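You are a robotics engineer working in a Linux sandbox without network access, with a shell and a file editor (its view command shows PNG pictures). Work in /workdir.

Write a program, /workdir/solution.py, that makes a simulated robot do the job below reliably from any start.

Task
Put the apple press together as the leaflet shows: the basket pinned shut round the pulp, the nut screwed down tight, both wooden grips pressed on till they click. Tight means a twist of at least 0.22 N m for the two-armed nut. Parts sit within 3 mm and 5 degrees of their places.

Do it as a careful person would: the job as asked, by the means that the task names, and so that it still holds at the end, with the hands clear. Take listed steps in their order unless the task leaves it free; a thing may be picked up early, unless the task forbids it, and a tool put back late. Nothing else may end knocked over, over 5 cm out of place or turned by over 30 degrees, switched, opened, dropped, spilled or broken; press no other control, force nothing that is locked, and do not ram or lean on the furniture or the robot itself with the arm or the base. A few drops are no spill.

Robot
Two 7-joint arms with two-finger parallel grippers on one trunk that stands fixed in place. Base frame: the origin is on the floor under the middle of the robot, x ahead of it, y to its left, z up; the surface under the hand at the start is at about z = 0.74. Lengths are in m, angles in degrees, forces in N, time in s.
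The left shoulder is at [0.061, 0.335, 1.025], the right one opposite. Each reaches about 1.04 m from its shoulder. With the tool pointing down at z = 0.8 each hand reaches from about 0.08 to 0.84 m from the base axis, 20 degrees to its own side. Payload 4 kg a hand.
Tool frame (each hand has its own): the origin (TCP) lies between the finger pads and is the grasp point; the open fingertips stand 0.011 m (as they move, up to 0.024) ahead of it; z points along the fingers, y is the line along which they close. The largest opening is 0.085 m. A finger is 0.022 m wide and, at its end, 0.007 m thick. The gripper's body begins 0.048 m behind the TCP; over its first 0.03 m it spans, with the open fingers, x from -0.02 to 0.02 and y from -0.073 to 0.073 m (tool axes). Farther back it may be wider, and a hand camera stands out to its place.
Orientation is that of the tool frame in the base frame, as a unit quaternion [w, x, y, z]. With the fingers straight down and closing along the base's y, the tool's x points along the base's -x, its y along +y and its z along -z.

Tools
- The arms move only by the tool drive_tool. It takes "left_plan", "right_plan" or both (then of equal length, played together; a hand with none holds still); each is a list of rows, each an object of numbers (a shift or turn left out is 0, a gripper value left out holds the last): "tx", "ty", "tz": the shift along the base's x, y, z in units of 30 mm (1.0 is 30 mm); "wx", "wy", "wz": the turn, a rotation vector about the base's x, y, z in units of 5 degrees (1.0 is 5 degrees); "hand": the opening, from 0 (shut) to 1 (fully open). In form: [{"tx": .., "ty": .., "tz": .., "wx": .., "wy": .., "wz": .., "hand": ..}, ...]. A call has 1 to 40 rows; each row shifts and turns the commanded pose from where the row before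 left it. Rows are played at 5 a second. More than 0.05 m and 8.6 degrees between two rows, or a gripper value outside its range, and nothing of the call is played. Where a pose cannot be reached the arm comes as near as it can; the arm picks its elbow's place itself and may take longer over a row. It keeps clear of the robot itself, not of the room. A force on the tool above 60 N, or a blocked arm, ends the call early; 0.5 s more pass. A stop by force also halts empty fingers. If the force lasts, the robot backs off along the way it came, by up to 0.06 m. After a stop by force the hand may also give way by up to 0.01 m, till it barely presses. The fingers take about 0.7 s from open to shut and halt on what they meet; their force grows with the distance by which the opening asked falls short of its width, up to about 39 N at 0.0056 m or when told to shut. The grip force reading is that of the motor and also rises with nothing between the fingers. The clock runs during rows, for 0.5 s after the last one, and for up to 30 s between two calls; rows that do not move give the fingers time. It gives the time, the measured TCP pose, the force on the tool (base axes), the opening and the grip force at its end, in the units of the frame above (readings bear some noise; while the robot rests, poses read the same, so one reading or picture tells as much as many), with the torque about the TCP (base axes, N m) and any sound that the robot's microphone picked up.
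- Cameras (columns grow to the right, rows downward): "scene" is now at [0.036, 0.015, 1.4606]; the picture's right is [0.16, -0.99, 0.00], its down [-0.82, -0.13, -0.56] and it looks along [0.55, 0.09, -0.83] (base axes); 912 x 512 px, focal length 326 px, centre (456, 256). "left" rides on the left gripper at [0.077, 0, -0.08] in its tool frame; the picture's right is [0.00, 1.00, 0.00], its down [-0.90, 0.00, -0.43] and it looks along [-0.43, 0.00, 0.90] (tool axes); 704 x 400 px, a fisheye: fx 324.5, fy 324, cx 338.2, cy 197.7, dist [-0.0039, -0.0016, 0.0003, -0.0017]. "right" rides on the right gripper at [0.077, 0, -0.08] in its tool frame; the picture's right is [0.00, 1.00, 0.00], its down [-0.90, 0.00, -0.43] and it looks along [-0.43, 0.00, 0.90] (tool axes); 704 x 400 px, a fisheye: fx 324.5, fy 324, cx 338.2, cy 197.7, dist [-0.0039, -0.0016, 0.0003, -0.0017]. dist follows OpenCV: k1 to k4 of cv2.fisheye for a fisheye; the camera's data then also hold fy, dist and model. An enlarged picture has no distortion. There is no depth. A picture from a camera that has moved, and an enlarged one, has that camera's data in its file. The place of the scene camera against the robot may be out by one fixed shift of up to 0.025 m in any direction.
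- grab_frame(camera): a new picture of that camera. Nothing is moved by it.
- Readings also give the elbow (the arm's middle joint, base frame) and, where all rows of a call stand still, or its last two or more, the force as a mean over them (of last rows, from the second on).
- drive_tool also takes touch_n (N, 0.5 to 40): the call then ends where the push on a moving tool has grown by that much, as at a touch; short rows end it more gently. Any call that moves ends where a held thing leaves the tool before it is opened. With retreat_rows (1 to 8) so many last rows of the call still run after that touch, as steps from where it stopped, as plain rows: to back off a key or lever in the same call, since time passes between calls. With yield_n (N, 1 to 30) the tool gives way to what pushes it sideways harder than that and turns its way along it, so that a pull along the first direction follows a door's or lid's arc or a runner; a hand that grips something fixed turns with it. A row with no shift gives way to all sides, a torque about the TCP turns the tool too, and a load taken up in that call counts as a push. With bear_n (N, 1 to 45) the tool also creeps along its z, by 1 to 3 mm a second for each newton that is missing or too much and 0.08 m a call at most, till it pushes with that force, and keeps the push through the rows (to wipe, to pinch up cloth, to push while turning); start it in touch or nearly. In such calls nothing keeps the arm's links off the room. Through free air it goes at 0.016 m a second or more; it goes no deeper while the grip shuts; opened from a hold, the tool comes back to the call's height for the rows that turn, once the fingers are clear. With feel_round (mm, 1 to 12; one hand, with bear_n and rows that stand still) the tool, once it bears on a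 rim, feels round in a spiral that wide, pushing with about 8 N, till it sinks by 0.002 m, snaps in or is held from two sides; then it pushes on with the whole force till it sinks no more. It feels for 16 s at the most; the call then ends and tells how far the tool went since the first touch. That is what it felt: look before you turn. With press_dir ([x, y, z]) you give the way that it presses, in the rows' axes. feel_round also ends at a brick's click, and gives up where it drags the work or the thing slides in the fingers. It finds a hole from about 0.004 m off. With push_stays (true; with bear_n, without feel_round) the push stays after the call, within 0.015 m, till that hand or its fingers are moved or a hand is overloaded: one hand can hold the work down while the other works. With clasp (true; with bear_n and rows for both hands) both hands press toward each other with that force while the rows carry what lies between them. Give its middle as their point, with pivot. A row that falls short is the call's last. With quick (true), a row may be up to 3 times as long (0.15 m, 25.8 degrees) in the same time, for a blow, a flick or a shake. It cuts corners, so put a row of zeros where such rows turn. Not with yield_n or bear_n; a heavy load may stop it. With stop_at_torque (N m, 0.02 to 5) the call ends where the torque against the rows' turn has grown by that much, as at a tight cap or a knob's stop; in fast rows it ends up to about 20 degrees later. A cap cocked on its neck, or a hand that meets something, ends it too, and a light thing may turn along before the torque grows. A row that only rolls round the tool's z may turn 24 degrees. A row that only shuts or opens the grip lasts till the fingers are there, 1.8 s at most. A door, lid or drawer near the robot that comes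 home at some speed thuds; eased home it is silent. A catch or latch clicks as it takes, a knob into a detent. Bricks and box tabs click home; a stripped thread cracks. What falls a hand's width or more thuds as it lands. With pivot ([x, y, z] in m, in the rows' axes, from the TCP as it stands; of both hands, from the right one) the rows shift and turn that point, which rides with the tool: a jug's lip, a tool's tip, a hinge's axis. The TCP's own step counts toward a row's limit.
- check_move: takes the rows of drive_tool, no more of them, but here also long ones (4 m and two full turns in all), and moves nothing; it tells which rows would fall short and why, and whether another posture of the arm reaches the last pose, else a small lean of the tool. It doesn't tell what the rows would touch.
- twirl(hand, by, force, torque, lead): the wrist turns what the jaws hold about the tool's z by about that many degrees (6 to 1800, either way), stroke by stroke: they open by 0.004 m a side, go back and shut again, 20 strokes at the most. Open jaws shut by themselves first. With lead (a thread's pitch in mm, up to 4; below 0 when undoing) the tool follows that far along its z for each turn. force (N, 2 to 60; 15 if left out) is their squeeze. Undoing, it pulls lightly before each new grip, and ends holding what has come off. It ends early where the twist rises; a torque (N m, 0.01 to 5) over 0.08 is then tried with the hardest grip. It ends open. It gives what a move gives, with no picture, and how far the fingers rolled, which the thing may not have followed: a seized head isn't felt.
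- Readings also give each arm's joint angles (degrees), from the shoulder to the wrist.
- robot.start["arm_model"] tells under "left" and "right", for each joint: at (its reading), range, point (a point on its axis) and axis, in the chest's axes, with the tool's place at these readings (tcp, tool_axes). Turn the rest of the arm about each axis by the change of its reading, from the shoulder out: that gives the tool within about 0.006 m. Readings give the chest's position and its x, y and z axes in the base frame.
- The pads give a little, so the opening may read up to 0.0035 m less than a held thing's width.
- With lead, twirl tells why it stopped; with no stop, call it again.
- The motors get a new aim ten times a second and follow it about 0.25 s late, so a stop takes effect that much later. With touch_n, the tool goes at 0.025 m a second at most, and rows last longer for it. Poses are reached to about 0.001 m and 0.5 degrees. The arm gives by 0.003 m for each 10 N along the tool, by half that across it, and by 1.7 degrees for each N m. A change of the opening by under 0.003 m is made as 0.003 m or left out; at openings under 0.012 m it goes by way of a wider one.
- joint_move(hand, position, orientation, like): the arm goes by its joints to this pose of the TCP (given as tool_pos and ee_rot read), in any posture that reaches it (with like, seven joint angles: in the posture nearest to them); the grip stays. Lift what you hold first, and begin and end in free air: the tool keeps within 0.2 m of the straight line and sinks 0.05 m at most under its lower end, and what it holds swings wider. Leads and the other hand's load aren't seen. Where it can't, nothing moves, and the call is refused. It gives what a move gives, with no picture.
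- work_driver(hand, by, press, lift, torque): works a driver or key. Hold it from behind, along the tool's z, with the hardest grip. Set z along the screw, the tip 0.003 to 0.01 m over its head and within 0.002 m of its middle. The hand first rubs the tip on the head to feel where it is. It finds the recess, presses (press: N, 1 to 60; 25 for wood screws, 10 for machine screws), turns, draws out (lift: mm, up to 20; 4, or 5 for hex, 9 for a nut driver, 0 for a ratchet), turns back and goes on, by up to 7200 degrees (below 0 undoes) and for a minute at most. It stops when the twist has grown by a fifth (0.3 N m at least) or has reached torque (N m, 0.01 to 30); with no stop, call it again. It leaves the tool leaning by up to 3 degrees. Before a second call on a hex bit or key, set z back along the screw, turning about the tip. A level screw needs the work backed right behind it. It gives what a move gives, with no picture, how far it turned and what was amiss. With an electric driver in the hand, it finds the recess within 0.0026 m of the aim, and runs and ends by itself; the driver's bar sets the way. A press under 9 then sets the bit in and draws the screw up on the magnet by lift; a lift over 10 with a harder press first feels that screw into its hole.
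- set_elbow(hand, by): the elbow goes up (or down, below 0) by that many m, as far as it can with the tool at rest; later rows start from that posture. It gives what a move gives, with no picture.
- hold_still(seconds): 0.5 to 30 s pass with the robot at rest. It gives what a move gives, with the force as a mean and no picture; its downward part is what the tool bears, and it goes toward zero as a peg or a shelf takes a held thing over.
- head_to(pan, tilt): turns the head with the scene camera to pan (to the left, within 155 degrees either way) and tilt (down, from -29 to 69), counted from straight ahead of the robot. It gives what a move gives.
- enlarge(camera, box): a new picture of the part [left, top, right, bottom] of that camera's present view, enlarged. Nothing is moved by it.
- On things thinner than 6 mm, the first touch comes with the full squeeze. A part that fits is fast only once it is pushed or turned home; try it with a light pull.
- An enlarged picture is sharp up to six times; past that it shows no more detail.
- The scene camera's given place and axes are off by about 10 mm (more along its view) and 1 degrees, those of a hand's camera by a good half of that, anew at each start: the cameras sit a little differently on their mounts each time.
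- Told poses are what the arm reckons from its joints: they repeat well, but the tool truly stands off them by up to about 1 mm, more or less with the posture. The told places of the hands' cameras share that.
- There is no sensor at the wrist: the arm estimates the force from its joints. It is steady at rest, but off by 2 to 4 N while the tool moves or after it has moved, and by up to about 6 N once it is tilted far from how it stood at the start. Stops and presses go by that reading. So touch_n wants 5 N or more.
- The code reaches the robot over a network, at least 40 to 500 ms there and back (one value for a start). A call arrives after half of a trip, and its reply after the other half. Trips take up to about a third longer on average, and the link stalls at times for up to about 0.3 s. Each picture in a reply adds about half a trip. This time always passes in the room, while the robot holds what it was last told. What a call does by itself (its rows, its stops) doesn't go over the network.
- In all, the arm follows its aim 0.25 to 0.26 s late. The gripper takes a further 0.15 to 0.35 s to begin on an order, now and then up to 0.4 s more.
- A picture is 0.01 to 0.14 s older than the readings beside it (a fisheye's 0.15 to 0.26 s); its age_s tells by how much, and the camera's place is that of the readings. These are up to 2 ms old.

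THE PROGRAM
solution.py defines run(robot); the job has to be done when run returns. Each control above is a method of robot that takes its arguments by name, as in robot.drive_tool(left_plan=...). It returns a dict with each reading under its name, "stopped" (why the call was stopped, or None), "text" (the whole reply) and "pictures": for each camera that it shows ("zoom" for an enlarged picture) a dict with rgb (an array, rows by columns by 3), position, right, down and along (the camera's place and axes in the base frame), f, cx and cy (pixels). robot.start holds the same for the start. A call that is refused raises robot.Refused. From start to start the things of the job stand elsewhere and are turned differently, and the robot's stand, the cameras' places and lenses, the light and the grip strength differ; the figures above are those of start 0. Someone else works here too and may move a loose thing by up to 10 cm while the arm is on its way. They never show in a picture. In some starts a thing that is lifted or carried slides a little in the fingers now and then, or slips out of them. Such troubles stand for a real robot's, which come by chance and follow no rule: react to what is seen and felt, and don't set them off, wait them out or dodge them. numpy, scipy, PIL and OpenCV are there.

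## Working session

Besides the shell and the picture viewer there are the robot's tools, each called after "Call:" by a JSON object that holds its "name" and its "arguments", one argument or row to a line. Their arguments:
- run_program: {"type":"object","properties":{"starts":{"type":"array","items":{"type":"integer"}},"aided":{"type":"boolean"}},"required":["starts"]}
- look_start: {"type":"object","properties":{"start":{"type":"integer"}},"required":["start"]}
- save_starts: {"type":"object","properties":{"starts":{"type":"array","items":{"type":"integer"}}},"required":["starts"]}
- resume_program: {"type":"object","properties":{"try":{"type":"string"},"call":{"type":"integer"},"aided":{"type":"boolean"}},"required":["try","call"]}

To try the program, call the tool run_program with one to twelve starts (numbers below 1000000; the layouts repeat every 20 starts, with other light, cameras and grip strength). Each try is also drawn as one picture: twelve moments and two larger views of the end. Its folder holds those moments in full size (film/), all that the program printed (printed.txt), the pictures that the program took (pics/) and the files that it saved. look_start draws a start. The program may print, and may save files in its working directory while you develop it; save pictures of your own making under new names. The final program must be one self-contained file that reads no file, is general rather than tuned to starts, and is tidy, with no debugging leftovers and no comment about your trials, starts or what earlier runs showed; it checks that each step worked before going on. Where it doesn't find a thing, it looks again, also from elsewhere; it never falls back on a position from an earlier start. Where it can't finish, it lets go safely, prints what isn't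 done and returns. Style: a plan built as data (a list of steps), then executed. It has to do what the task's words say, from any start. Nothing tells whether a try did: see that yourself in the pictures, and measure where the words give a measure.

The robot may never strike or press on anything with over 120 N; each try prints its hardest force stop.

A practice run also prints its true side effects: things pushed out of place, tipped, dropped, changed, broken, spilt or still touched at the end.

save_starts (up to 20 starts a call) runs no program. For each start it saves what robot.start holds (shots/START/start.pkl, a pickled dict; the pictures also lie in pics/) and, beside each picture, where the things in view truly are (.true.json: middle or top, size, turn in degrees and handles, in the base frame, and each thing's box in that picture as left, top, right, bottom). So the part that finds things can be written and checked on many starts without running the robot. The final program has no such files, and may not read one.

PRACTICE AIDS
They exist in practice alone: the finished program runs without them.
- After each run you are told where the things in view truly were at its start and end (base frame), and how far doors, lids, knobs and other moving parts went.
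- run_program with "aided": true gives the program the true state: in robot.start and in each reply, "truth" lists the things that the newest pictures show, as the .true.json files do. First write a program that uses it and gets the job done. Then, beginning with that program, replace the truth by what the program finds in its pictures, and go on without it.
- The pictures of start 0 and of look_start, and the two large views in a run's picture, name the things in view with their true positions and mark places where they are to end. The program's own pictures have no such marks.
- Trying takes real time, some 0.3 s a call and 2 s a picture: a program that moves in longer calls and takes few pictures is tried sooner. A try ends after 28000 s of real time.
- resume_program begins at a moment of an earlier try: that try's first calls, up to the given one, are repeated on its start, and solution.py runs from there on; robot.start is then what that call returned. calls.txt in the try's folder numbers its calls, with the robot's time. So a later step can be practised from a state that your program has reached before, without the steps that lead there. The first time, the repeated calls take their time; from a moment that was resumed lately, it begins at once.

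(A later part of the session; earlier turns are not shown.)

```bash
cd /workdir/dev; ls; echo; cat build.sh; echo ---; cat rp.py; echo ---; cat off.py; echo ---; cat chaos.py; echo ---; cat chaos2.py; echo ---; cat dbg*.py; echo; cat edit.py
```

```text
aid.py
base0.py
build.sh
cand_v2.py
chaos.py
chaos2.py
d0L.npy
d0R.npy
dbg.py
e1.py
e2.py
e3.py
e4.py
e5.py
e6.py
edit.py
ends.py
final_v1.py
geo.py
leaf.py
lg.sh
lg2.sh
lib.py
meas.py
mkres.py
off.py
old
p1_shapes.py
p2_vision.py
p3_motion.py
p4_job.py
probe66.py
res.py
resume.pkl
rp.py
sheet.py
show.sh
st.py
t.py
t1.py
t10.py
t11.py
t12.py
t13.py
t14.py
t15.py
t16.py
t17.py
t18.py
t19.py
t2.py
t20.py
t21.py
t22.py
t23.py
t24.py
t25.py
t26.py
t3.py
t30.py
t31.py
t32.py
t4.py
t40.py
t41.py
t42.py
t43.py
t44.py
t45.py
t46.py
t47.py
t48.py
t49.py
t5.py
t50.py
t6.py
t7.py
t8.py
t9.py
tr.py

cd /workdir/dev; cat p1_shapes.py p2_vision.py p3_motion.py p4_job.py "$@" dbg.py > ../solution.py; python -c "exec(open('../solution.py').read()); print('ok', CAMERA)"
---
# offline helpers on a recorded run
import glob,pickle,sys,os,time
src=''.join(open('/workdir/dev/'+f).read() for f in ('p1_shapes.py','p2_vision.py','p3_motion.py','p4_job.py','dbg.py'))
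exec(src)
from sheet import sheet
_ST['log']='/tmp/replay.txt'
def rec(run):
    a,*b=str(run).split('.'); d=glob.glob(f'/workdir/runs/{int(a):03d}_start'+(b[0] if b else '*'))[0]; return pickle.load(open(d+'/rec.pkl','rb'))
def dec(r):
    r=dict(r); r['pictures']={c:{**p,'rgb':cv2.imdecode(p['rgb'],1)} for c,p in r['pictures'].items()}; return r
def overlay(v,items,up=1,blockers=()):
    im=cv2.resize(v.lens['rgb'],None,fx=up,fy=up,interpolation=cv2.INTER_CUBIC)
    im=(255*(im/255.)**.75).astype(np.uint8)
    for s,T,*col in items:
        e=visible_edges(v,s,T,3000,[v.fingers,*blockers] if v.fingers else [])
        for (x,y),r in zip(v.project(carry(T,e.points)),e.rim): cv2.circle(im,(int((x+.5)*up),int((y+.5)*up)),1,col[0] if col else (0,255,255) if r else (255,255,0),-1)
    return im
class Stop(BaseException): pass
class Fake:
    Refused=RuntimeError
    def __init__(s,run,until=10**9): s.start,s.rec=rec(run); s.i=0; s.until=until
    def __getattr__(s,name):
        def f(**k):
            if s.i>=min(len(s.rec),s.until): raise Stop('end')
            n,kk,r=s.rec[s.i]; s.i+=1
            if n!=name: raise Stop(f'diverged at {s.i}: {n} vs {name}')
            return dec(r)
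        return f
def replay(run_no,until=10**9):
    F=[]; open(_ST['log'],'w'); _ST.update(n=0,rec=[],hook=lambda views,shape,start,fit,a,k:F.append(dict(n=_ST['n'],views=views,shape=shape,start=start,fit=fit,a=a,k=k,truth=_ST['truth'])))
    try: run(Fake(run_no,until))
    except Stop as e: print(e)
    return F
def show(F,ns,cols=3,w=640):
    ims=[]
    for n in ns:
        L=[f for f in F if f['n']==n]; by={}
        for f in L:
            if id(f['shape']) not in by or f['fit'].quality>by[id(f['shape'])]['fit'].quality: by[id(f['shape'])]=f
        v=L[0]['views'][-1]; im=overlay(v,[])
        for f in by.values():
            e=visible_edges(v,f['shape'],f['fit'].frame,3000,[v.fingers,*f['k'].get('blockers',())])
            for (x,y),r in zip(v.project(carry(f['fit'].frame,e.points)),e.rim): cv2.circle(im,(int(x+.5),int(y+.5)),1,(0,255,255) if r else (255,255,0),-1)
        cv2.putText(im,str(n),(10,30),0,1,(255,255,255),2); ims.append(im)
    if os.path.exists('/tmp/a.png'): os.remove('/tmp/a.png')
    sheet(ims,cols,w=w,h=w)
---
from rp import *
from rp import _truth_frame,_ST
import json,types
def bench_at(s):
    st=pickle.load(open(f'/workdir/shots/{s}/start.pkl','rb'))
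    b=Bench(types.SimpleNamespace(start=st))
    T={}
    for f in glob.glob(f'/workdir/shots/{s}/**/*.true.json',recursive=True):
        j=json.load(open(f)); j=j if isinstance(j,list) else j.get('things',j)
        for t in j: T[(t['name'],tuple(t['centre']))]=t
    for t in T.values():
        n,F=_truth_frame(t)
        if n:
            p=next((p for p in b.parts.values() if p.shape is globals()[n] and not p.known),None)
            if p: p.frame,p.known=F,True
    return b
SETS=[(a[0],a[1]) for t,f,a in PLAN if f is set_on]
def seat_it(b,name,seat,yaw=0):
    p=b.parts[name]; p.frame=b.seat_pose(seat); p.known=p.fitted=True
    if name=='nut': p.frame=b.pan.frame@at(0,0,160,yaw)
---


# ===== dev: forced drops =====
_CH = dict(p=0.6, lo=0.115, hi=9, done=set(), rng=None, names=None)
_lower0, _drive0 = Bench.lower, Hand.drive
def _lower(s, seat):
    h, name = s.hand, s.hand.load.name
    if _CH["rng"] is None: _CH["rng"] = np.random.default_rng(int(h.robot.start["pictures"]["scene"]["rgb"].sum()) + _CH.get("seed", 0))
    if name not in _CH["done"] and (not _CH["names"] or name in _CH["names"]) and _CH["rng"].random() < _CH["p"]: _CH["armed"] = s
    _CH["done"].add(name)
    try: _lower0(s, seat)
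    finally: _CH["armed"] = None
def _drive(h, rows, **o):
    b = _CH.get("armed")
    if b and h.load:
        _CH["armed"] = b if len(rows) == 40 else None
        P = h.load.middle + np.cumsum([[r.get(k, 0) * .03 for k in ("tx", "ty", "tz")] for r in rows], 0)
        d = np.linalg.norm(P[:, :2] - b.pan.frame[:2, 3], axis=1) - (0.04 if "half" in h.load.name and _CH["lo"] > .1 else 0)
        ok = [i for i in range(len(rows) - 2) if _CH["lo"] < d[min(i + 2, len(d) - 1)] < _CH["hi"]]
        if ok:
            k = int(_CH["rng"].choice(ok)); rows = [dict(r) for r in (rows + [{"tx": 0.}] * 6)[:min(k + 7, 40)]]
            rows[k]["hand"] = float((h.opening + .007) / WIDEST); rows[min(k + 4, len(rows) - 1)]["hand"] = 0.
            note("CHAOS", h.load.name, "row", k, np.round(P[k + 2] * 1000), "r %.0f" % (d[k + 2] * 1000))
            part = h.load; _drive0(h, rows); h.load = None; part.known = False
            raise Trouble("the %s was dropped" % part.name)
    return _drive0(h, rows, **o)
Bench.lower, Hand.drive = _lower, _drive
---

_CH.update(p=1, lo=0.088, hi=0.104, names=("first pin", "second pin"), seed=11)
_lower1 = Bench.lower
def _lower2(s, seat):
    name = s.hand.load.name
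    if name in _CH["names"] and _CH["left"] > 0: _CH["left"] -= 1; _CH["done"].discard(name); _CH["again"] = True
    return _lower1(s, seat)
Bench.lower = _lower2
_CH["left"] = 0
def run(robot):
    bench = Bench(robot)
    for title, f, a in PLAN[:6]: attempt(bench, f, *a)
    for title, f, a in PLAN[6:8]:
        _attempt2(bench)
        _CH["left"] = 3; tries = 0
        while tries < 3 and _ST["t"] < 1100:
            _CH["again"] = False; bench.setbacks = tries + 1 if bench.parts[a[0]].known is False else 0
            note("STEP", a[0], tries, "call", _ST["n"])
            try: bench.set_down(); f(bench, *a); print("OK", a[0]); break
            except Trouble as t:
                tries = 0 if _CH["again"] else tries + 1
                note("SAY Setback:", t)
        else: print("FAILED" if tries >= 3 else "TIME", a[0])
def _attempt2(bench): attempt(bench, lambda bench: None)
---


# ===== development wrapper =====
import pickle as _pk, time as _tm, traceback as _tb, os as _os
np.set_printoptions(precision=2, suppress=True, linewidth=220)
_ST = {"t": 0.0, "truth": None, "n": 0, "rec": [], "log": "log.txt", "pics": 0}
def note(*a):
    with open(_ST["log"], "a") as f: __import__("builtins").print("%6.1f" % _ST["t"], *a, file=f)
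def _truth_frame(t):
    n=t['name']; c=np.array([*t['centre'][:2],t['foot_top_z'][0]]); y=t['yaw']
    if 'pan' in n: return 'PAN',pose(c+.0131*toward(y+90),Z*(y-90))
    if 'half' in n: return ('BLACK_HALF' if 'black' in n else 'RED_HALF'),pose(c-.028*toward(y+90),Z*(y+90))
    for k,s in (('holder','HOLDER'),('brass','PIN'),('disc','DISC'),('spacer','SPACER'),('washer','WASHER'),('nut','NUT'),('grip','GRIP'),('leaflet','LEAFLET')):
        if k in n: return s,pose(c,Z*(y+90*(s=='LEAFLET')))
    return None,None
def _watch(r):
    seen = _ST.setdefault("seen", [])
    for t in r["truth"]:
        c = np.array(t["centre"]); same = [u for u in seen if u["name"] == t["name"]]
        near = min(same, key=lambda u: np.linalg.norm(c - u["centre"]), default=None)
        if near and np.linalg.norm(c - near["centre"]) < .004 and abs(near["tilt"] - t["tilt"]) < 4: continue
        held = any(h + "_tool_pos" in r and r[h + "_grasp_force"] > 8 and np.linalg.norm(c - r[h + "_tool_pos"]) < .075 for h in ("left", "right"))
        if held or "left_tool_pos" not in r: continue
        if _ST["n"] > 40: note("      TRUTH", t["name"], np.round(c * 1000), "tilt", t["tilt"], "yaw", t["yaw"], "foot", t["foot_top_z"][0])
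        seen.append(t)
class _Spy:
    def __init__(s, robot): s._r = robot; s.start = robot.start; s.Refused = getattr(robot, "Refused", RuntimeError)
    def __getattr__(s, name):
        def f(**k):
            r = getattr(s._r, name)(**k); _ST["n"] += 1; _ST["t"] = r.get("time_s", _ST["t"])
            if r.get("truth"): _ST["truth"] = r["truth"]; _watch(r)
            q = dict(r); q["pictures"] = {c: {**p, "rgb": cv2.imencode(".png", p["rgb"], [cv2.IMWRITE_PNG_COMPRESSION, 1])[1]} for c, p in (r.get("pictures") or {}).items()}
            _ST["rec"].append((name, k, q))
            h = k.get("hand") or k.get("camera") or ("left" if "left_plan" in k else "right")
            extra = [l[:150] for l in r["text"].split("\n") if l and not l.startswith(("left_", "right_", "chest", "head", "time_s", "left joints", "right joints"))]
            if name == "enlarge": return r
            if h + "_tool_pos" not in r: note("#%d" % _ST["n"], name, extra); return r
            w, x, y, z = r[h + "_ee_rot"]; T = pose(r[h + "_tool_pos"], Rotation.from_quat([x, y, z, w]).as_rotvec(degrees=True)); l, yw = lean_and_yaw(T)
            o = {a: b for a, b in k.items() if not a.endswith("_plan") and a != "hand"}
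            note("    #%d" % _ST["n"], name[:5], h[0], np.round(T[:3, 3] * 1000, 1), "yaw %.1f lean %.1f" % (yw, np.linalg.norm(l)), "F", r[h + "_ft_force"], "w", r[h + "_grip_width"], "j7", r[h + "_joint angles"][6], o or "", extra or "")
            return r
        return f
_refine = refine
def refine(views, shape, start, *a, **k):
    t0 = _tm.time(); fit = _refine(views, shape, start, *a, **k)
    nm = [n for n, s in globals().items() if s is shape and n.isupper()]; nm = nm[0] if nm else "?"; out = ""
    c = [(t, _truth_frame(t)[1]) for t in _ST["truth"] or [] if _truth_frame(t)[0] == nm]
    if c:
        t, T = min(c, key=lambda x: np.linalg.norm(x[1][:3, 3] - fit.frame[:3, 3]))
        out = "| true-err %s yaw %.1f truetilt %s" % (np.round((fit.frame[:3, 3] - T[:3, 3]) * 1000, 1), wrap(bearing(fit.frame[:3, 0]) - bearing(T[:3, 0])), t["tilt"])
    note("  fit #%d" % _ST["n"], nm, "q %.2f" % fit.quality, np.round(fit.frame[:3, 3] * 1000, 1), "yaw %.1f tilt %.1f" % (bearing(fit.frame[:3, 0]), tilt(fit.frame)), "d", np.round((fit.frame[:3, 3] - start[:3, 3]) * 1000, 1), out)
    if "hook" in _ST: _ST["hook"](views, shape, start, fit, a, k)
    return fit
_print = __import__("builtins").print
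def print(*a):
    _print(*a)
    if _ST.get("live"): note("SAY", *a)
def _wrap(cls, name, show):
    f = getattr(cls, name)
    def g(s, *a, **k):
        t0 = _tm.process_time(); r = f(s, *a, **k); note("  >", name, *show(s, a, k, r), "cpu %.1f" % (_tm.process_time() - t0)); return r
    setattr(cls, name, g)
def _acc(s, a, k, r):
    view, part, fit = a[:3]
    n = [len(visible_edges(view, part.shape, fit.frame, 300, b).points) for b in ([view.fingers, *s.scenery(part)], ())]
    return part.name, "%.2f" % r, "q %.2f" % fit.quality, "score %.2f" % contrast(view, part.shape, fit.frame, grid(), .7 * part.kind.margin * MM)[0], "share %.2f" % (n[0] / max(n[1], 1)), "tilt %.0f" % tilt(fit.frame), np.round(carry(fit.frame, part.shape.middle) * 1000), k or ""
_wrap(Bench, "evidence", _acc)
_wrap(Bench, "inspect", lambda s, a, k, r: (a[0].name, r) + ((a[0].middle * 1000, "tilt %.0f" % tilt(a[0].frame)) if a[0].frame is not None else ()))
_wrap(Bench, "sits", lambda s, a, k, r: (a[0].name, r, (inverse(s.seat_pose(a[1])) @ a[0].frame)[:3, 3] * 1000, "tilt %.1f" % tilt(a[0].frame)))
_wrap(Bench, "see_load", lambda s, a, k, r: (r, inverse(s.hand.hold)[:3, 3] * 1000))
_wrap(Bench, "plan", lambda s, a, k, r: (a[0].name, r and (r[0].side, "pitch %.0f" % (180 - tilt(r[1].tool)), "wrist %.0f" % r[0].wrist(a[0].frame @ r[1].tool), "strain %.2f" % r[0].strain(a[0].frame @ r[1].tool))))
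_attempt = attempt
def attempt(bench, action, *a):
    def f(bench, *a):
        note("STEP", action.__name__, a[:1], bench.setbacks, "call", _ST["n"])
        _ST.setdefault("states", []).append(dict(n=_ST["n"], step=[i for i, s in enumerate(PLAN) if s[1] is action and s[2][:1] == a[:1]], parts={k: (p.frame, p.known, p.fitted) for k, p in bench.parts.items()}, mounts={k: h.mount for k, h in bench.hands.items()}, tables={k: h.table for k, h in bench.hands.items()}, hand=bench.hand and bench.hand.side))
        return action(bench, *a)
    return _attempt(bench, f, *a)
_run = run
def run(robot):
    _ST["live"] = True
    try: _run(_Spy(robot))
    except Exception: note(_tb.format_exc()); _print(_tb.format_exc())
    finally:
        if "hook" not in _ST: _pk.dump((dict(robot.start), _ST["rec"]), open("rec.pkl", "wb")); _pk.dump(_ST.get("states"), open("states.pkl", "wb"))

def sub(f,a,b,n=1):
    f='/workdir/dev/'+f
    t=open(f).read(); assert t.count(a)>=1,(f,a); assert n!=1 or t.count(a)==1,(f,a,t.count(a)); open(f,'w').write(t.replace(a,b))
def between(f,a,b,new):
    "replaces from the start of a up to (not including) b"
    f='/workdir/dev/'+f
    t=open(f).read(); assert t.count(a)==1,(a,t.count(a)); i=t.index(a); j=t.index(b,i+len(a)); open(f,'w').write(t[:i]+new+t[j:])
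```

```bash
cd /workdir/dev; cp -r /workdir/dev /tmp/dev_backup_6; cat res.py; echo ---; cat mkres.py; echo ---; cat lg.sh; cat lg2.sh; echo ---; cat sheet.py; cat ends.py; ls ../runs | tr '\n' ' ' | cut -c1-3000; ls ../runs/*/rec.pkl | wc -l; df -h /workdir | tail -1; cat ../runs/038_start136/pics/102_zoom.json; grep -l "half slipped\|half was dropped" ../runs/*/printed.txt
```

```text
# ===== dev: resume from a saved bench state =====
def run(robot):
    import glob
    now = robot.start["time_s"]; hit = None
    for d, i, t in _pk.load(open("/workdir/dev/resume.pkl", "rb")):
        if abs(t - now) < 0.9: hit = d, i
    S = _pk.load(open(hit[0] + "/states.pkl", "rb"))[hit[1]]
    r = dict(robot.start); r["pictures"] = {s: {"rgb": np.full((8, 8, 3), (100, 150, 100), np.uint8)} for s in SHOULDERS}
    if "left_tool_pos" not in r: r.update({k: v for k, v in robot.hold_still(seconds=0.5).items() if k != "pictures"})
    robot.start = r; bench = Bench(robot)
    for k, (f, kn, fi) in S["parts"].items(): p = bench.parts[k]; p.frame, p.known, p.fitted = f, kn, fi
    for k, h in bench.hands.items(): h.mount, h.table = S["mounts"][k], S["tables"][k]
    bench.hand = bench.hands[S["hand"]]; _ST["n"] = S["n"]; _ST["n0"] = S["n"]
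    for title, f, a in PLAN[S["step"][0]:S["step"][0] + _STEPS]:
        if not attempt(bench, f, *a): print("FAILED", title); break
    else: print("DONE", title)
_STEPS = 1
---
# mkres.py RUN.START:call ... registers resume points (the first attempt that begins at or after that call)
import sys,pickle,re,os
L=pickle.load(open('/workdir/dev/resume.pkl','rb')) if os.path.exists('/workdir/dev/resume.pkl') else []
for a in sys.argv[1:]:
    r,s,n=map(int,re.split('[.:]',a)); d=f'/workdir/runs/{r:03d}_start{s}'
    S=pickle.load(open(d+'/states.pkl','rb')); i=next(i for i,x in enumerate(S) if x['n']>=n)
    R=pickle.load(open(d+'/rec.pkl','rb'))[1]; t=[x[2]['time_s'] for x in R[:S[i]['n']] if 'time_s' in x[2]][-1]; L.append((d,i,t)); print(os.path.basename(d),'call',S[i]['n'],t)
pickle.dump(L,open('/workdir/dev/resume.pkl','wb'))
---
# lg.sh RUN START [width]: log without plain moves
grep -v "^ *[0-9.]*     #[0-9]* drive.*j7 [-0-9.]*  *$" /workdir/runs/$(printf %03d $1)_start$2/log.txt | sed 's/np.float32//g; s/the force on the tool changed by as much as was asked.*/TOUCH/; s/stopped in row//; s/true-err/E/; s/truetilt/tt/' | cut -c1-${3:-200}
sh /workdir/dev/lg.sh $1 | grep -E "${2:-grip|  T|stop|turn|heard}" | sed 's/ j7 [-0-9.]*//; s/stopped in row//; s/the force on the tool changed by.*/TOUCH/' | awk '/T pan/{if($0==p)next;p=$0}1' | tr -s ' '| cut -c1-${3:-260}
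---
import sys,pickle,cv2,numpy as np,glob
def load(run):
    return pickle.load(open(glob.glob(f'/workdir/runs/{int(run):03d}_*/shots.pkl')[0],'rb'))
def sheet(ims,cols,out='/tmp/a.png',w=704,h=400):
    ims=[cv2.resize(np.ascontiguousarray(i),(w,h),interpolation=cv2.INTER_AREA) for i in ims]
    while len(ims)%cols: ims.append(np.zeros_like(ims[0]))
    cv2.imwrite(out,np.vstack([np.hstack(ims[i:i+cols]) for i in range(0,len(ims),cols)])[:,:,::-1])
if __name__=='__main__':
    S=load(sys.argv[1]); idx=[int(i) for i in sys.argv[3].split(',')] if len(sys.argv)>3 else range(len(S))
    sheet([S[i]['rgb'] for i in idx],int(sys.argv[2]))
from rp import *
# ends.py RUN.START:call ...  -> the pictures taken at (or last before) those calls
ims=[]
for a in sys.argv[1:]:
    run,n=a.split(':'); st,R=rec(run); n=min(int(n),len(R))
    while R[n-1][0]!='enlarge': n-=1
    im=dec(R[n-1][2])['pictures']['zoom']['rgb']; im=(255*(im/255.)**.75).astype(np.uint8).copy()
    cv2.putText(im,f'{run}:{n}',(10,40),0,1.2,(255,255,255),2); ims.append(im)
if os.path.exists('/tmp/a.png'): os.remove('/tmp/a.png')
sheet(ims,4,w=400,h=400)
002_start0 003_start0 004_start0 005_start0 006_start0 007_start0 008_start0 009_start0 010_start0 011_start1 012_start2 012_start3 012_start4 012_start5 013_start10 013_start11 013_start12 013_start13 013_start2 013_start3 013_start4 013_start5 013_start6 013_start7 013_start8 013_start9 014_start2 015_start2 016_start12 016_start7 017_start1 017_start14 017_start15 017_start16 017_start17 017_start18 017_start19 017_start2 017_start3 017_start4 017_start5 017_start7 018_start20 018_start21 018_start22 018_start23 018_start24 018_start25 018_start26 018_start28 018_start29 018_start30 018_start31 018_start33 019_start24 020_start1 020_start10 020_start11 020_start12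 020_start2 020_start3 020_start4 020_start5 020_start6 020_start7 020_start8 020_start9 021_start1 021_start2 021_start3 021_start4 021_start5 021_start6 022_start25 023_start22 024_start21 024_start23 024_start24 024_start25 024_start26 024_start28 024_start29 024_start31 024_start32 024_start34 024_start35 024_start36 025_start40 025_start41 025_start42 025_start43 025_start44 025_start45 025_start46 025_start47 025_start48 025_start49 025_start50 025_start51 026_start27 026_start37 026_start38 026_start39 026_start52 026_start53 026_start54 026_start55 026_start56 026_start57 026_start58 026_start59 027_start58 027_start60 027_start61 027_start62 027_start63 027_start64 027_start65 027_start66 027_start67 027_start68 027_start69 027_start78 028_start66 029_start66 030_start66 031_start100 031_start101 031_start102 031_start103 031_start104 031_start105 031_start106 031_start107 031_start108 031_start109 031_start110 031_start111 032_start70 032_start71 032_start72 032_start73 032_start74 032_start75 032_start76 032_start77 032_start79 032_start81 032_start86 032_start98 033_start112 033_start113 033_start114 033_start115 033_start116 033_start117 033_start118 033_start119 033_start120 033_start121 033_start122 033_start123 034_start1 034_start10 034_start13 034_start15 034_start16 034_start19 034_start2 034_start3 034_start5 034_start6 034_start7 034_start8 035_start40 035_start41 035_start42 035_start43 035_start44 035_start45 035_start46 035_start47 035_start48 035_start49 035_start50 035_start51 036_start124 036_start125 036_start126 036_start127 036_start128 036_start129 036_start130 036_start131 036_start132 036_start133 036_start134 036_start135 037_start40 037_start41 037_start42 037_start43 037_start44 037_start45 037_start46 037_start47 037_start48 037_start49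 037_start50 037_start51 038_start101 038_start124 038_start136 038_start137 038_start138 038_start139 038_start140 038_start141 038_start142 038_start143 038_start144 038_start145 
164
/dev/vda        252G   33G   49G  41% /
{"position": [0.6425, 0.2588, 0.9992], "right": [0.6879, -0.7259, 0.0018], "down": [-0.7259, -0.6879, 0.0047], "along": [-0.0021, -0.0045, -1.0], "f": 507.7, "cx": 243.3, "cy": 355.0, "age_s": 0.183}../runs/018_start20/printed.txt
../runs/018_start21/printed.txt
../runs/018_start23/printed.txt
../runs/018_start25/printed.txt
../runs/018_start28/printed.txt
../runs/018_start29/printed.txt
../runs/018_start30/printed.txt
../runs/018_start31/printed.txt
../runs/018_start33/printed.txt
../runs/024_start21/printed.txt
../runs/024_start23/printed.txt
../runs/024_start24/printed.txt
../runs/024_start25/printed.txt
../runs/024_start26/printed.txt
../runs/024_start29/printed.txt
../runs/024_start31/printed.txt
../runs/024_start32/printed.txt
../runs/024_start34/printed.txt
../runs/024_start36/printed.txt
../runs/025_start43/printed.txt
../runs/038_start136/printed.txt
```

```bash
cd /workdir/runs; grep -H "TRUTH basket half" */log.txt | awk '{for(i=1;i<=NF;i++) if($i=="tilt" && $(i+1)>8) print}' | cut -c1-170 | head -40; echo; grep -H "TRUTH" */log.txt | grep -v "half\|pin\|grip" | awk '{for(i=1;i<=NF;i++) if($i=="tilt" && $(i+1)>8) print}' | cut -c1-170 | head -40; grep -c "CHAOS.*half" */log.txt | grep -v ":0"| tr '\n' ' '
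```

```text
013_start6/log.txt: 146.8       TRUTH basket half with red eyes [218. 276. 578.] tilt 128 yaw 73.0 foot 0.487
013_start6/log.txt: 150.7       TRUTH basket half with red eyes [-76. 819.  35.] tilt 90 yaw 149.0 foot -0.017
018_start21/log.txt: 245.4       TRUTH basket half with red eyes [309. 240. 776.] tilt 90 yaw 104.0 foot 0.725
018_start23/log.txt: 143.8       TRUTH basket half with black eyes [629. 265. 776.] tilt 90 yaw -93.0 foot 0.731
018_start25/log.txt: 120.9       TRUTH basket half with black eyes [671. 240. 775.] tilt 90 yaw -102.0 foot 0.723
018_start31/log.txt: 143.4       TRUTH basket half with black eyes [660. 260. 775.] tilt 90 yaw -93.0 foot 0.723
018_start31/log.txt: 147.7       TRUTH basket half with black eyes [661. 273. 775.] tilt 90 yaw -93.0 foot 0.723
020_start12/log.txt: 174.9       TRUTH basket half with black eyes [591. 189. 775.] tilt 90 yaw -97.0 foot 0.723
020_start12/log.txt: 231.4       TRUTH basket half with red eyes [-303.  516.   56.] tilt 13 yaw -61.0 foot 0.004
020_start12/log.txt: 233.3       TRUTH basket half with red eyes [-244.  539.   35.] tilt 90 yaw -70.0 foot -0.017
022_start25/log.txt: 125.1       TRUTH basket half with black eyes [671. 240. 775.] tilt 90 yaw -102.0 foot 0.723
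022_start25/log.txt: 166.0       TRUTH basket half with black eyes [578. 322. 776.] tilt 90 yaw 155.0 foot 0.73
022_start25/log.txt: 207.5       TRUTH basket half with black eyes [582. 320. 787.] tilt 90 yaw 156.0 foot 0.73
024_start23/log.txt: 124.9       TRUTH basket half with black eyes [606. 279. 776.] tilt 90 yaw -106.0 foot 0.731
024_start23/log.txt: 177.0       TRUTH basket half with black eyes [519. 300. 776.] tilt 90 yaw 18.0 foot 0.728
024_start23/log.txt: 228.1       TRUTH basket half with black eyes [524. 301. 787.] tilt 90 yaw 18.0 foot 0.73
024_start25/log.txt: 113.1       TRUTH basket half with black eyes [652. 243. 775.] tilt 90 yaw -100.0 foot 0.723
024_start25/log.txt: 166.1       TRUTH basket half with black eyes [577. 321. 776.] tilt 90 yaw 156.0 foot 0.731
024_start25/log.txt: 210.5       TRUTH basket half with black eyes [582. 320. 787.] tilt 90 yaw 156.0 foot 0.73
024_start32/log.txt: 240.9       TRUTH basket half with red eyes [784. 283.  61.] tilt 160 yaw -135.0 foot -0.009
024_start32/log.txt: 246.3       TRUTH basket half with red eyes [833. 510.  35.] tilt 90 yaw -123.0 foot -0.017
024_start36/log.txt: 173.2       TRUTH basket half with black eyes [637. 313. 780.] tilt 84 yaw -73.0 foot 0.723
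024_start36/log.txt: 177.7       TRUTH basket half with black eyes [631. 311. 775.] tilt 90 yaw -75.0 foot 0.723
024_start36/log.txt: 224.3       TRUTH basket half with black eyes [623. 352. 775.] tilt 90 yaw 171.0 foot 0.723
024_start36/log.txt: 317.8       TRUTH basket half with black eyes [626. 352. 787.] tilt 90 yaw 171.0 foot 0.73
025_start43/log.txt: 132.8       TRUTH basket half with black eyes [619. 299. 779.] tilt 89 yaw -96.0 foot 0.727
025_start43/log.txt: 136.4       TRUTH basket half with black eyes [619. 298. 775.] tilt 90 yaw -96.0 foot 0.723
025_start43/log.txt: 181.9       TRUTH basket half with black eyes [518. 300. 776.] tilt 90 yaw 126.0 foot 0.729
025_start43/log.txt: 234.4       TRUTH basket half with black eyes [520. 298. 787.] tilt 90 yaw 126.0 foot 0.731

013_start12/log.txt: 456.3       TRUTH pressing disc [446.  93. 923.] tilt 54 yaw -81.0 foot 0.867
013_start12/log.txt: 458.4       TRUTH pressing disc [437.  78. 882.] tilt 100 yaw -51.0 foot 0.825
013_start12/log.txt: 575.9       TRUTH pressing disc [432.  73. 880.] tilt 108 yaw -48.0 foot 0.822
013_start12/log.txt: 666.7       TRUTH pressing disc [431.  70. 879.] tilt 112 yaw -45.0 foot 0.82
013_start12/log.txt: 666.7       TRUTH thick steel washer [464.  97. 893.] tilt 11 yaw 15.0 foot 0.884
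013_start12/log.txt: 666.7       TRUTH dark spacer block [463.  98. 881.] tilt 11 yaw -75.0 foot 0.867
013_start12/log.txt: 740.1       TRUTH pressing disc [428.  70. 878.] tilt 116 yaw -46.0 foot 0.819
013_start12/log.txt: 753.8       TRUTH thick steel washer [464.  98. 887.] tilt 12 yaw 10.0 foot 0.878
013_start12/log.txt: 753.8       TRUTH dark spacer block [463.  98. 875.] tilt 12 yaw -81.0 foot 0.861
013_start7/log.txt: 465.0       TRUTH dark spacer block [458. 159. 802.] tilt 55 yaw -108.0 foot 0.771
013_start7/log.txt: 466.8       TRUTH dark spacer block [408. 209. 747.] tilt 180 yaw -179.0 foot 0.74
013_start7/log.txt: 535.7       TRUTH thick steel washer [505. 138. 859.] tilt 141 yaw 97.0 foot 0.842
013_start7/log.txt: 606.2       TRUTH two-armed nut [534. 162. 860.] tilt 171 yaw 163.0 foot 0.835
013_start8/log.txt: 396.2       TRUTH two-armed nut [ 425. -122.  756.] tilt 92 yaw -94.0 foot 0.74
013_start8/log.txt: 414.7       TRUTH two-armed nut [ 429. -122.  755.] tilt 90 yaw -95.0 foot 0.74
013_start8/log.txt: 517.6       TRUTH two-armed nut [ 452. -110.  755.] tilt 90 yaw 142.0 foot 0.74
018_start26/log.txt: 395.4       TRUTH dark spacer block [ 436. -115.  756.] tilt 22 yaw -114.0 foot 0.738
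020_start1/log.txt: 314.8       TRUTH pressing disc [524. -41. 756.] tilt 180 yaw 155.0 foot 0.74
020_start2/log.txt: 387.8       TRUTH pressing disc [490. -93. 756.] tilt 180 yaw 161.0 foot 0.74
020_start3/log.txt: 362.1       TRUTH pressing disc [668. -55. 756.] tilt 180 yaw -93.0 foot 0.74
020_start4/log.txt: 298.9       TRUTH pressing disc [ 617. -187.  756.] tilt 180 yaw -121.0 foot 0.74
020_start5/log.txt: 340.9       TRUTH dark spacer block [452. -34. 747.] tilt 180 yaw 8.0 foot 0.74
020_start5/log.txt: 452.6       TRUTH thick steel washer [ 596. -164.  758.] tilt 90 yaw 97.0 foot 0.732
020_start6/log.txt: 335.4       TRUTH dark spacer block [455.  20. 860.] tilt 13 yaw -106.0 foot 0.846
020_start6/log.txt: 374.6       TRUTH dark spacer block [455.  20. 859.] tilt 20 yaw -106.0 foot 0.842
020_start6/log.txt: 519.4       TRUTH thick steel washer [ 278. -350.  758.] tilt 90 yaw -160.0 foot 0.739
020_start6/log.txt: 521.2       TRUTH thick steel washer [ 181. -331.    6.] tilt 173 yaw 162.0 foot -0.001
020_start6/log.txt: 523.8       TRUTH thick steel washer [ 182. -334.    4.] tilt 180 yaw 162.0 foot 0.0
020_start6/log.txt: 560.9       TRUTH dark spacer block [474.  23. 859.] tilt 19 yaw -104.0 foot 0.841
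020_start7/log.txt: 351.2       TRUTH dark spacer block [ 610. -157.  747.] tilt 180 yaw 109.0 foot 0.74
020_start7/log.txt: 503.3       TRUTH two-armed nut [183. -33. 100.] tilt 61 yaw 56.0 foot 0.037
020_start7/log.txt: 505.1       TRUTH two-armed nut [270. -33.  15.] tilt 90 yaw 105.0 foot -0.002
020_start8/log.txt: 324.1       TRUTH dark spacer block [474.  78. 860.] tilt 21 yaw -74.0 foot 0.841
020_start8/log.txt: 377.4       TRUTH dark spacer block [474.  79. 860.] tilt 17 yaw -75.0 foot 0.843
024_start21/log.txt: 768.0       TRUTH two-armed nut [297. -56. 755.] tilt 90 yaw -102.0 foot 0.738
024_start21/log.txt: 822.6       TRUTH two-armed nut [ 519. -118.  756.] tilt 90 yaw -90.0 foot 0.736
024_start23/log.txt: 798.9       TRUTH thick steel washer [ 554. -159.  744.] tilt 180 yaw -66.0 foot 0.74
024_start23/log.txt: 844.8       TRUTH thick steel washer [551.  97. 896.] tilt 180 yaw -54.0 foot 0.892
024_start28/log.txt: 469.7       TRUTH dark spacer block [458. -56. 756.] tilt 21 yaw -94.0 foot 0.739
024_start29/log.txt: 801.2       TRUTH two-armed nut [284.  -6. 755.] tilt 90 yaw -103.0 foot 0.738
018_start20/log.txt:2 018_start21/log.txt:2 018_start23/log.txt:1 018_start25/log.txt:1 018_start28/log.txt:1 018_start29/log.txt:2 018_start30/log.txt:1 018_start31/log.txt:1 018_start33/log.txt:1 020_start12/log.txt:2 024_start21/log.txt:1 024_start23/log.txt:1 024_start24/log.txt:1 024_start25/log.txt:2 024_start26/log.txt:1 024_start29/log.txt:1 024_start31/log.txt:2 024_start32/log.txt:2 024_start34/log.txt:1 024_start36/log.txt:1 
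```

```bash
cd /workdir/runs; for s in 1 2 3 4; do echo "== $s"; cat 020_start$s/printed.txt | head -8; grep -n "CHAOS\|TRUTH pressing" 020_start$s/log.txt | cut -c1-160 | head; done; tail -30 020_start1/solution.py | head -0; grep -n "_CH = \|_CH.update" 020_start1/solution.py 018_start20/solution.py 024_start21/solution.py; grep -H "TRUTH pressing" 02[4-9]*/log.txt 03*/log.txt | awk '{for(i=1;i<=NF;i++) if($i=="tilt" && $(i+1)>8) print}' | cut -c1-170 | head; grep -l "disc slipped\|disc was dropped" */printed.txt | tr '\n' ' '
```

```text
== 1
210: 217.4 CHAOS first pin row 20 [450. 122. 964.] r 35
237: 259.7 CHAOS second pin row 20 [447. 188. 894.] r 100
265: 308.6 CHAOS disc row 18 [476.  50. 958.] r 48
266: 314.8       TRUTH pressing disc [524. -41. 756.] tilt 180 yaw 155.0 foot 0.74
== 2
Setback: the fingers missed the black-eyed half.
191: 275.3 CHAOS first pin row 22 [502.  93. 901.] r 71
218: 325.9 CHAOS second pin row 21 [398. 173. 894.] r 79
246: 382.1 CHAOS disc row 16 [471.  28. 958.] r 83
247: 387.8       TRUTH pressing disc [490. -93. 756.] tilt 180 yaw 161.0 foot 0.74
== 3
204: 255.1 CHAOS first pin row 19 [485. 176. 898.] r 101
231: 302.4 CHAOS second pin row 14 [571. 174. 894.] r 80
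259: 356.8 CHAOS disc row 15 [573.  20. 958.] r 80
260: 362.1       TRUTH pressing disc [668. -55. 756.] tilt 180 yaw -93.0 foot 0.74
== 4
Setback: the disc isn't where it was.
179: 190.0 CHAOS first pin row 21 [466. 121. 901.] r 70
211: 233.4 CHAOS second pin row 22 [555. 167. 894.] r 79
230: 274.8       TRUTH pressing disc [ 606. -182.  756.] tilt 0 yaw -86.0 foot 0.74
237: 278.6       TRUTH pressing disc [ 607. -188.  756.] tilt 0 yaw -86.0 foot 0.74
254: 292.8 CHAOS disc row 20 [543.  33. 958.] r 60
255: 298.9       TRUTH pressing disc [ 617. -187.  756.] tilt 180 yaw -121.0 foot 0.74
020_start1/solution.py:1299:_CH = dict(p=0.6, lo=0.115, hi=9, done=set(), rng=None, names=None)
020_start1/solution.py:1340:    _CH.update(p=1, lo=0.025, hi=0.105, names=names)
018_start20/solution.py:1299:_CH = dict(p=0.6, lo=0.115, hi=9, done=set(), rng=None, names=None)
024_start21/solution.py:1387:_CH = dict(p=0.6, lo=0.115, hi=9, done=set(), rng=None, names=None)
017_start14/printed.txt 018_start24/printed.txt 018_start26/printed.txt 018_start30/printed.txt 024_start21/printed.txt 024_start23/printed.txt 024_start25/printed.txt 024_start26/printed.txt 024_start29/printed.txt 024_start34/printed.txt 024_start35/printed.txt 024_start36/printed.txt 025_start45/printed.txt 
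```

```bash
cd /workdir/runs; n=0; for r in 013 017 025 026 027 031 032 033 036 038; do n=$((n+$(ls -d ${r}_* | wc -l))); done; echo runs $n; cat 013_*/printed.txt 017_*/printed.txt 025_*/printed.txt 026_*/printed.txt 027_*/printed.txt 031_*/printed.txt 032_*/printed.txt 033_*/printed.txt 036_*/printed.txt 038_*/printed.txt | grep slipped | sort | uniq -c | sort -rn; grep -n "disc slipped" -B6 017_start14/log.txt 025_start45/log.txt | cut -c1-220
```

```text
runs 120
     10 Setback: the washer slipped out of the fingers.
      8 Setback: the first pin slipped out of the fingers.
      7 Setback: the second grip slipped out of the fingers.
      6 Setback: the first grip slipped out of the fingers.
      5 Setback: the second pin slipped out of the fingers.
      4 Setback: the second spacer slipped out of the fingers.
      2 Setback: the nut slipped out of the fingers.
      2 Setback: the first spacer slipped out of the fingers.
      2 Setback: the disc slipped out of the fingers.
      2 Setback: the black-eyed half slipped out of the fingers.
017_start14/log.txt-245- 277.5     #136 drive r [ 563.7 -132.9  779.9] yaw 148.9 lean 24.8 F [-0.3, 0.8, 0.4] w 0.04 j7 -121.7  
017_start14/log.txt-246- 277.5   fit #137 DISC q 0.94 [ 568.8 -136.5  740.6] yaw -1.2 tilt 0.2 d [-0.1 -0.3  0.4] | true-err [-1.2  0.5  0.6] yaw 80.8 truetilt 0
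017_start14/log.txt-247- 277.5   > see_load True [-5.27  3.42 39.33] cpu 0.2
017_start14/log.txt-248- 279.7     #138 drive r [ 564.2 -133.3  794.7] yaw 148.9 lean 24.8 F [-0.9, 2.2, -0.4] w 0.04 j7 -119.7  
017_start14/log.txt-249- 282.5       TRUTH pressing disc [558. -99. 756.] tilt 0 yaw -71.0 foot 0.74
017_start14/log.txt-250- 282.5     #139 drive r [551.5 -95.1 947.9] yaw 156.3 lean 23.6 F [-2.6, 0.9, -1.4] w 0.0147 j7 -97.0  ['heard: thud', 'stopped in row 11 (right hand): the held thing left the tool; the commanded 
017_start14/log.txt:251: 282.5 SAY Setback: the disc slipped out of the fingers.
--
025_start45/log.txt-235- 343.8     #139 drive r [ 540.2 -149.4  778.9] yaw -105.4 lean 24.8 F [-0.9, 0.6, 0.2] w 0.0402 j7 33.7  
025_start45/log.txt-236- 343.8   fit #140 DISC q 0.95 [ 541.  -142.3  740.9] yaw -0.2 tilt 0.4 d [-0.5  0.3  0.7] | true-err [-2.   0.7  0.9] yaw 89.8 truetilt 0
025_start45/log.txt-237- 343.8   > see_load True [-0.68 -7.33 37.92] cpu 0.2
025_start45/log.txt-238- 346.7     #141 drive r [ 539.9 -149.6  793.9] yaw -105.4 lean 24.8 F [-0.1, 1.0, -0.6] w 0.0402 j7 34.1  
025_start45/log.txt-239- 349.4       TRUTH pressing disc [539. -93. 756.] tilt 0 yaw -91.0 foot 0.74
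025_start45/log.txt-240- 349.4     #142 drive r [536.2 -97.1 881.7] yaw -104.5 lean 24.8 F [-1.3, 0.1, -0.9] w 0.0277 j7 31.0  ['stopped in row 9 (right hand): the held thing left the tool; the commanded pose is now the 
025_start45/log.txt:241: 349.4 SAY Setback: the disc slipped out of the fingers.
```

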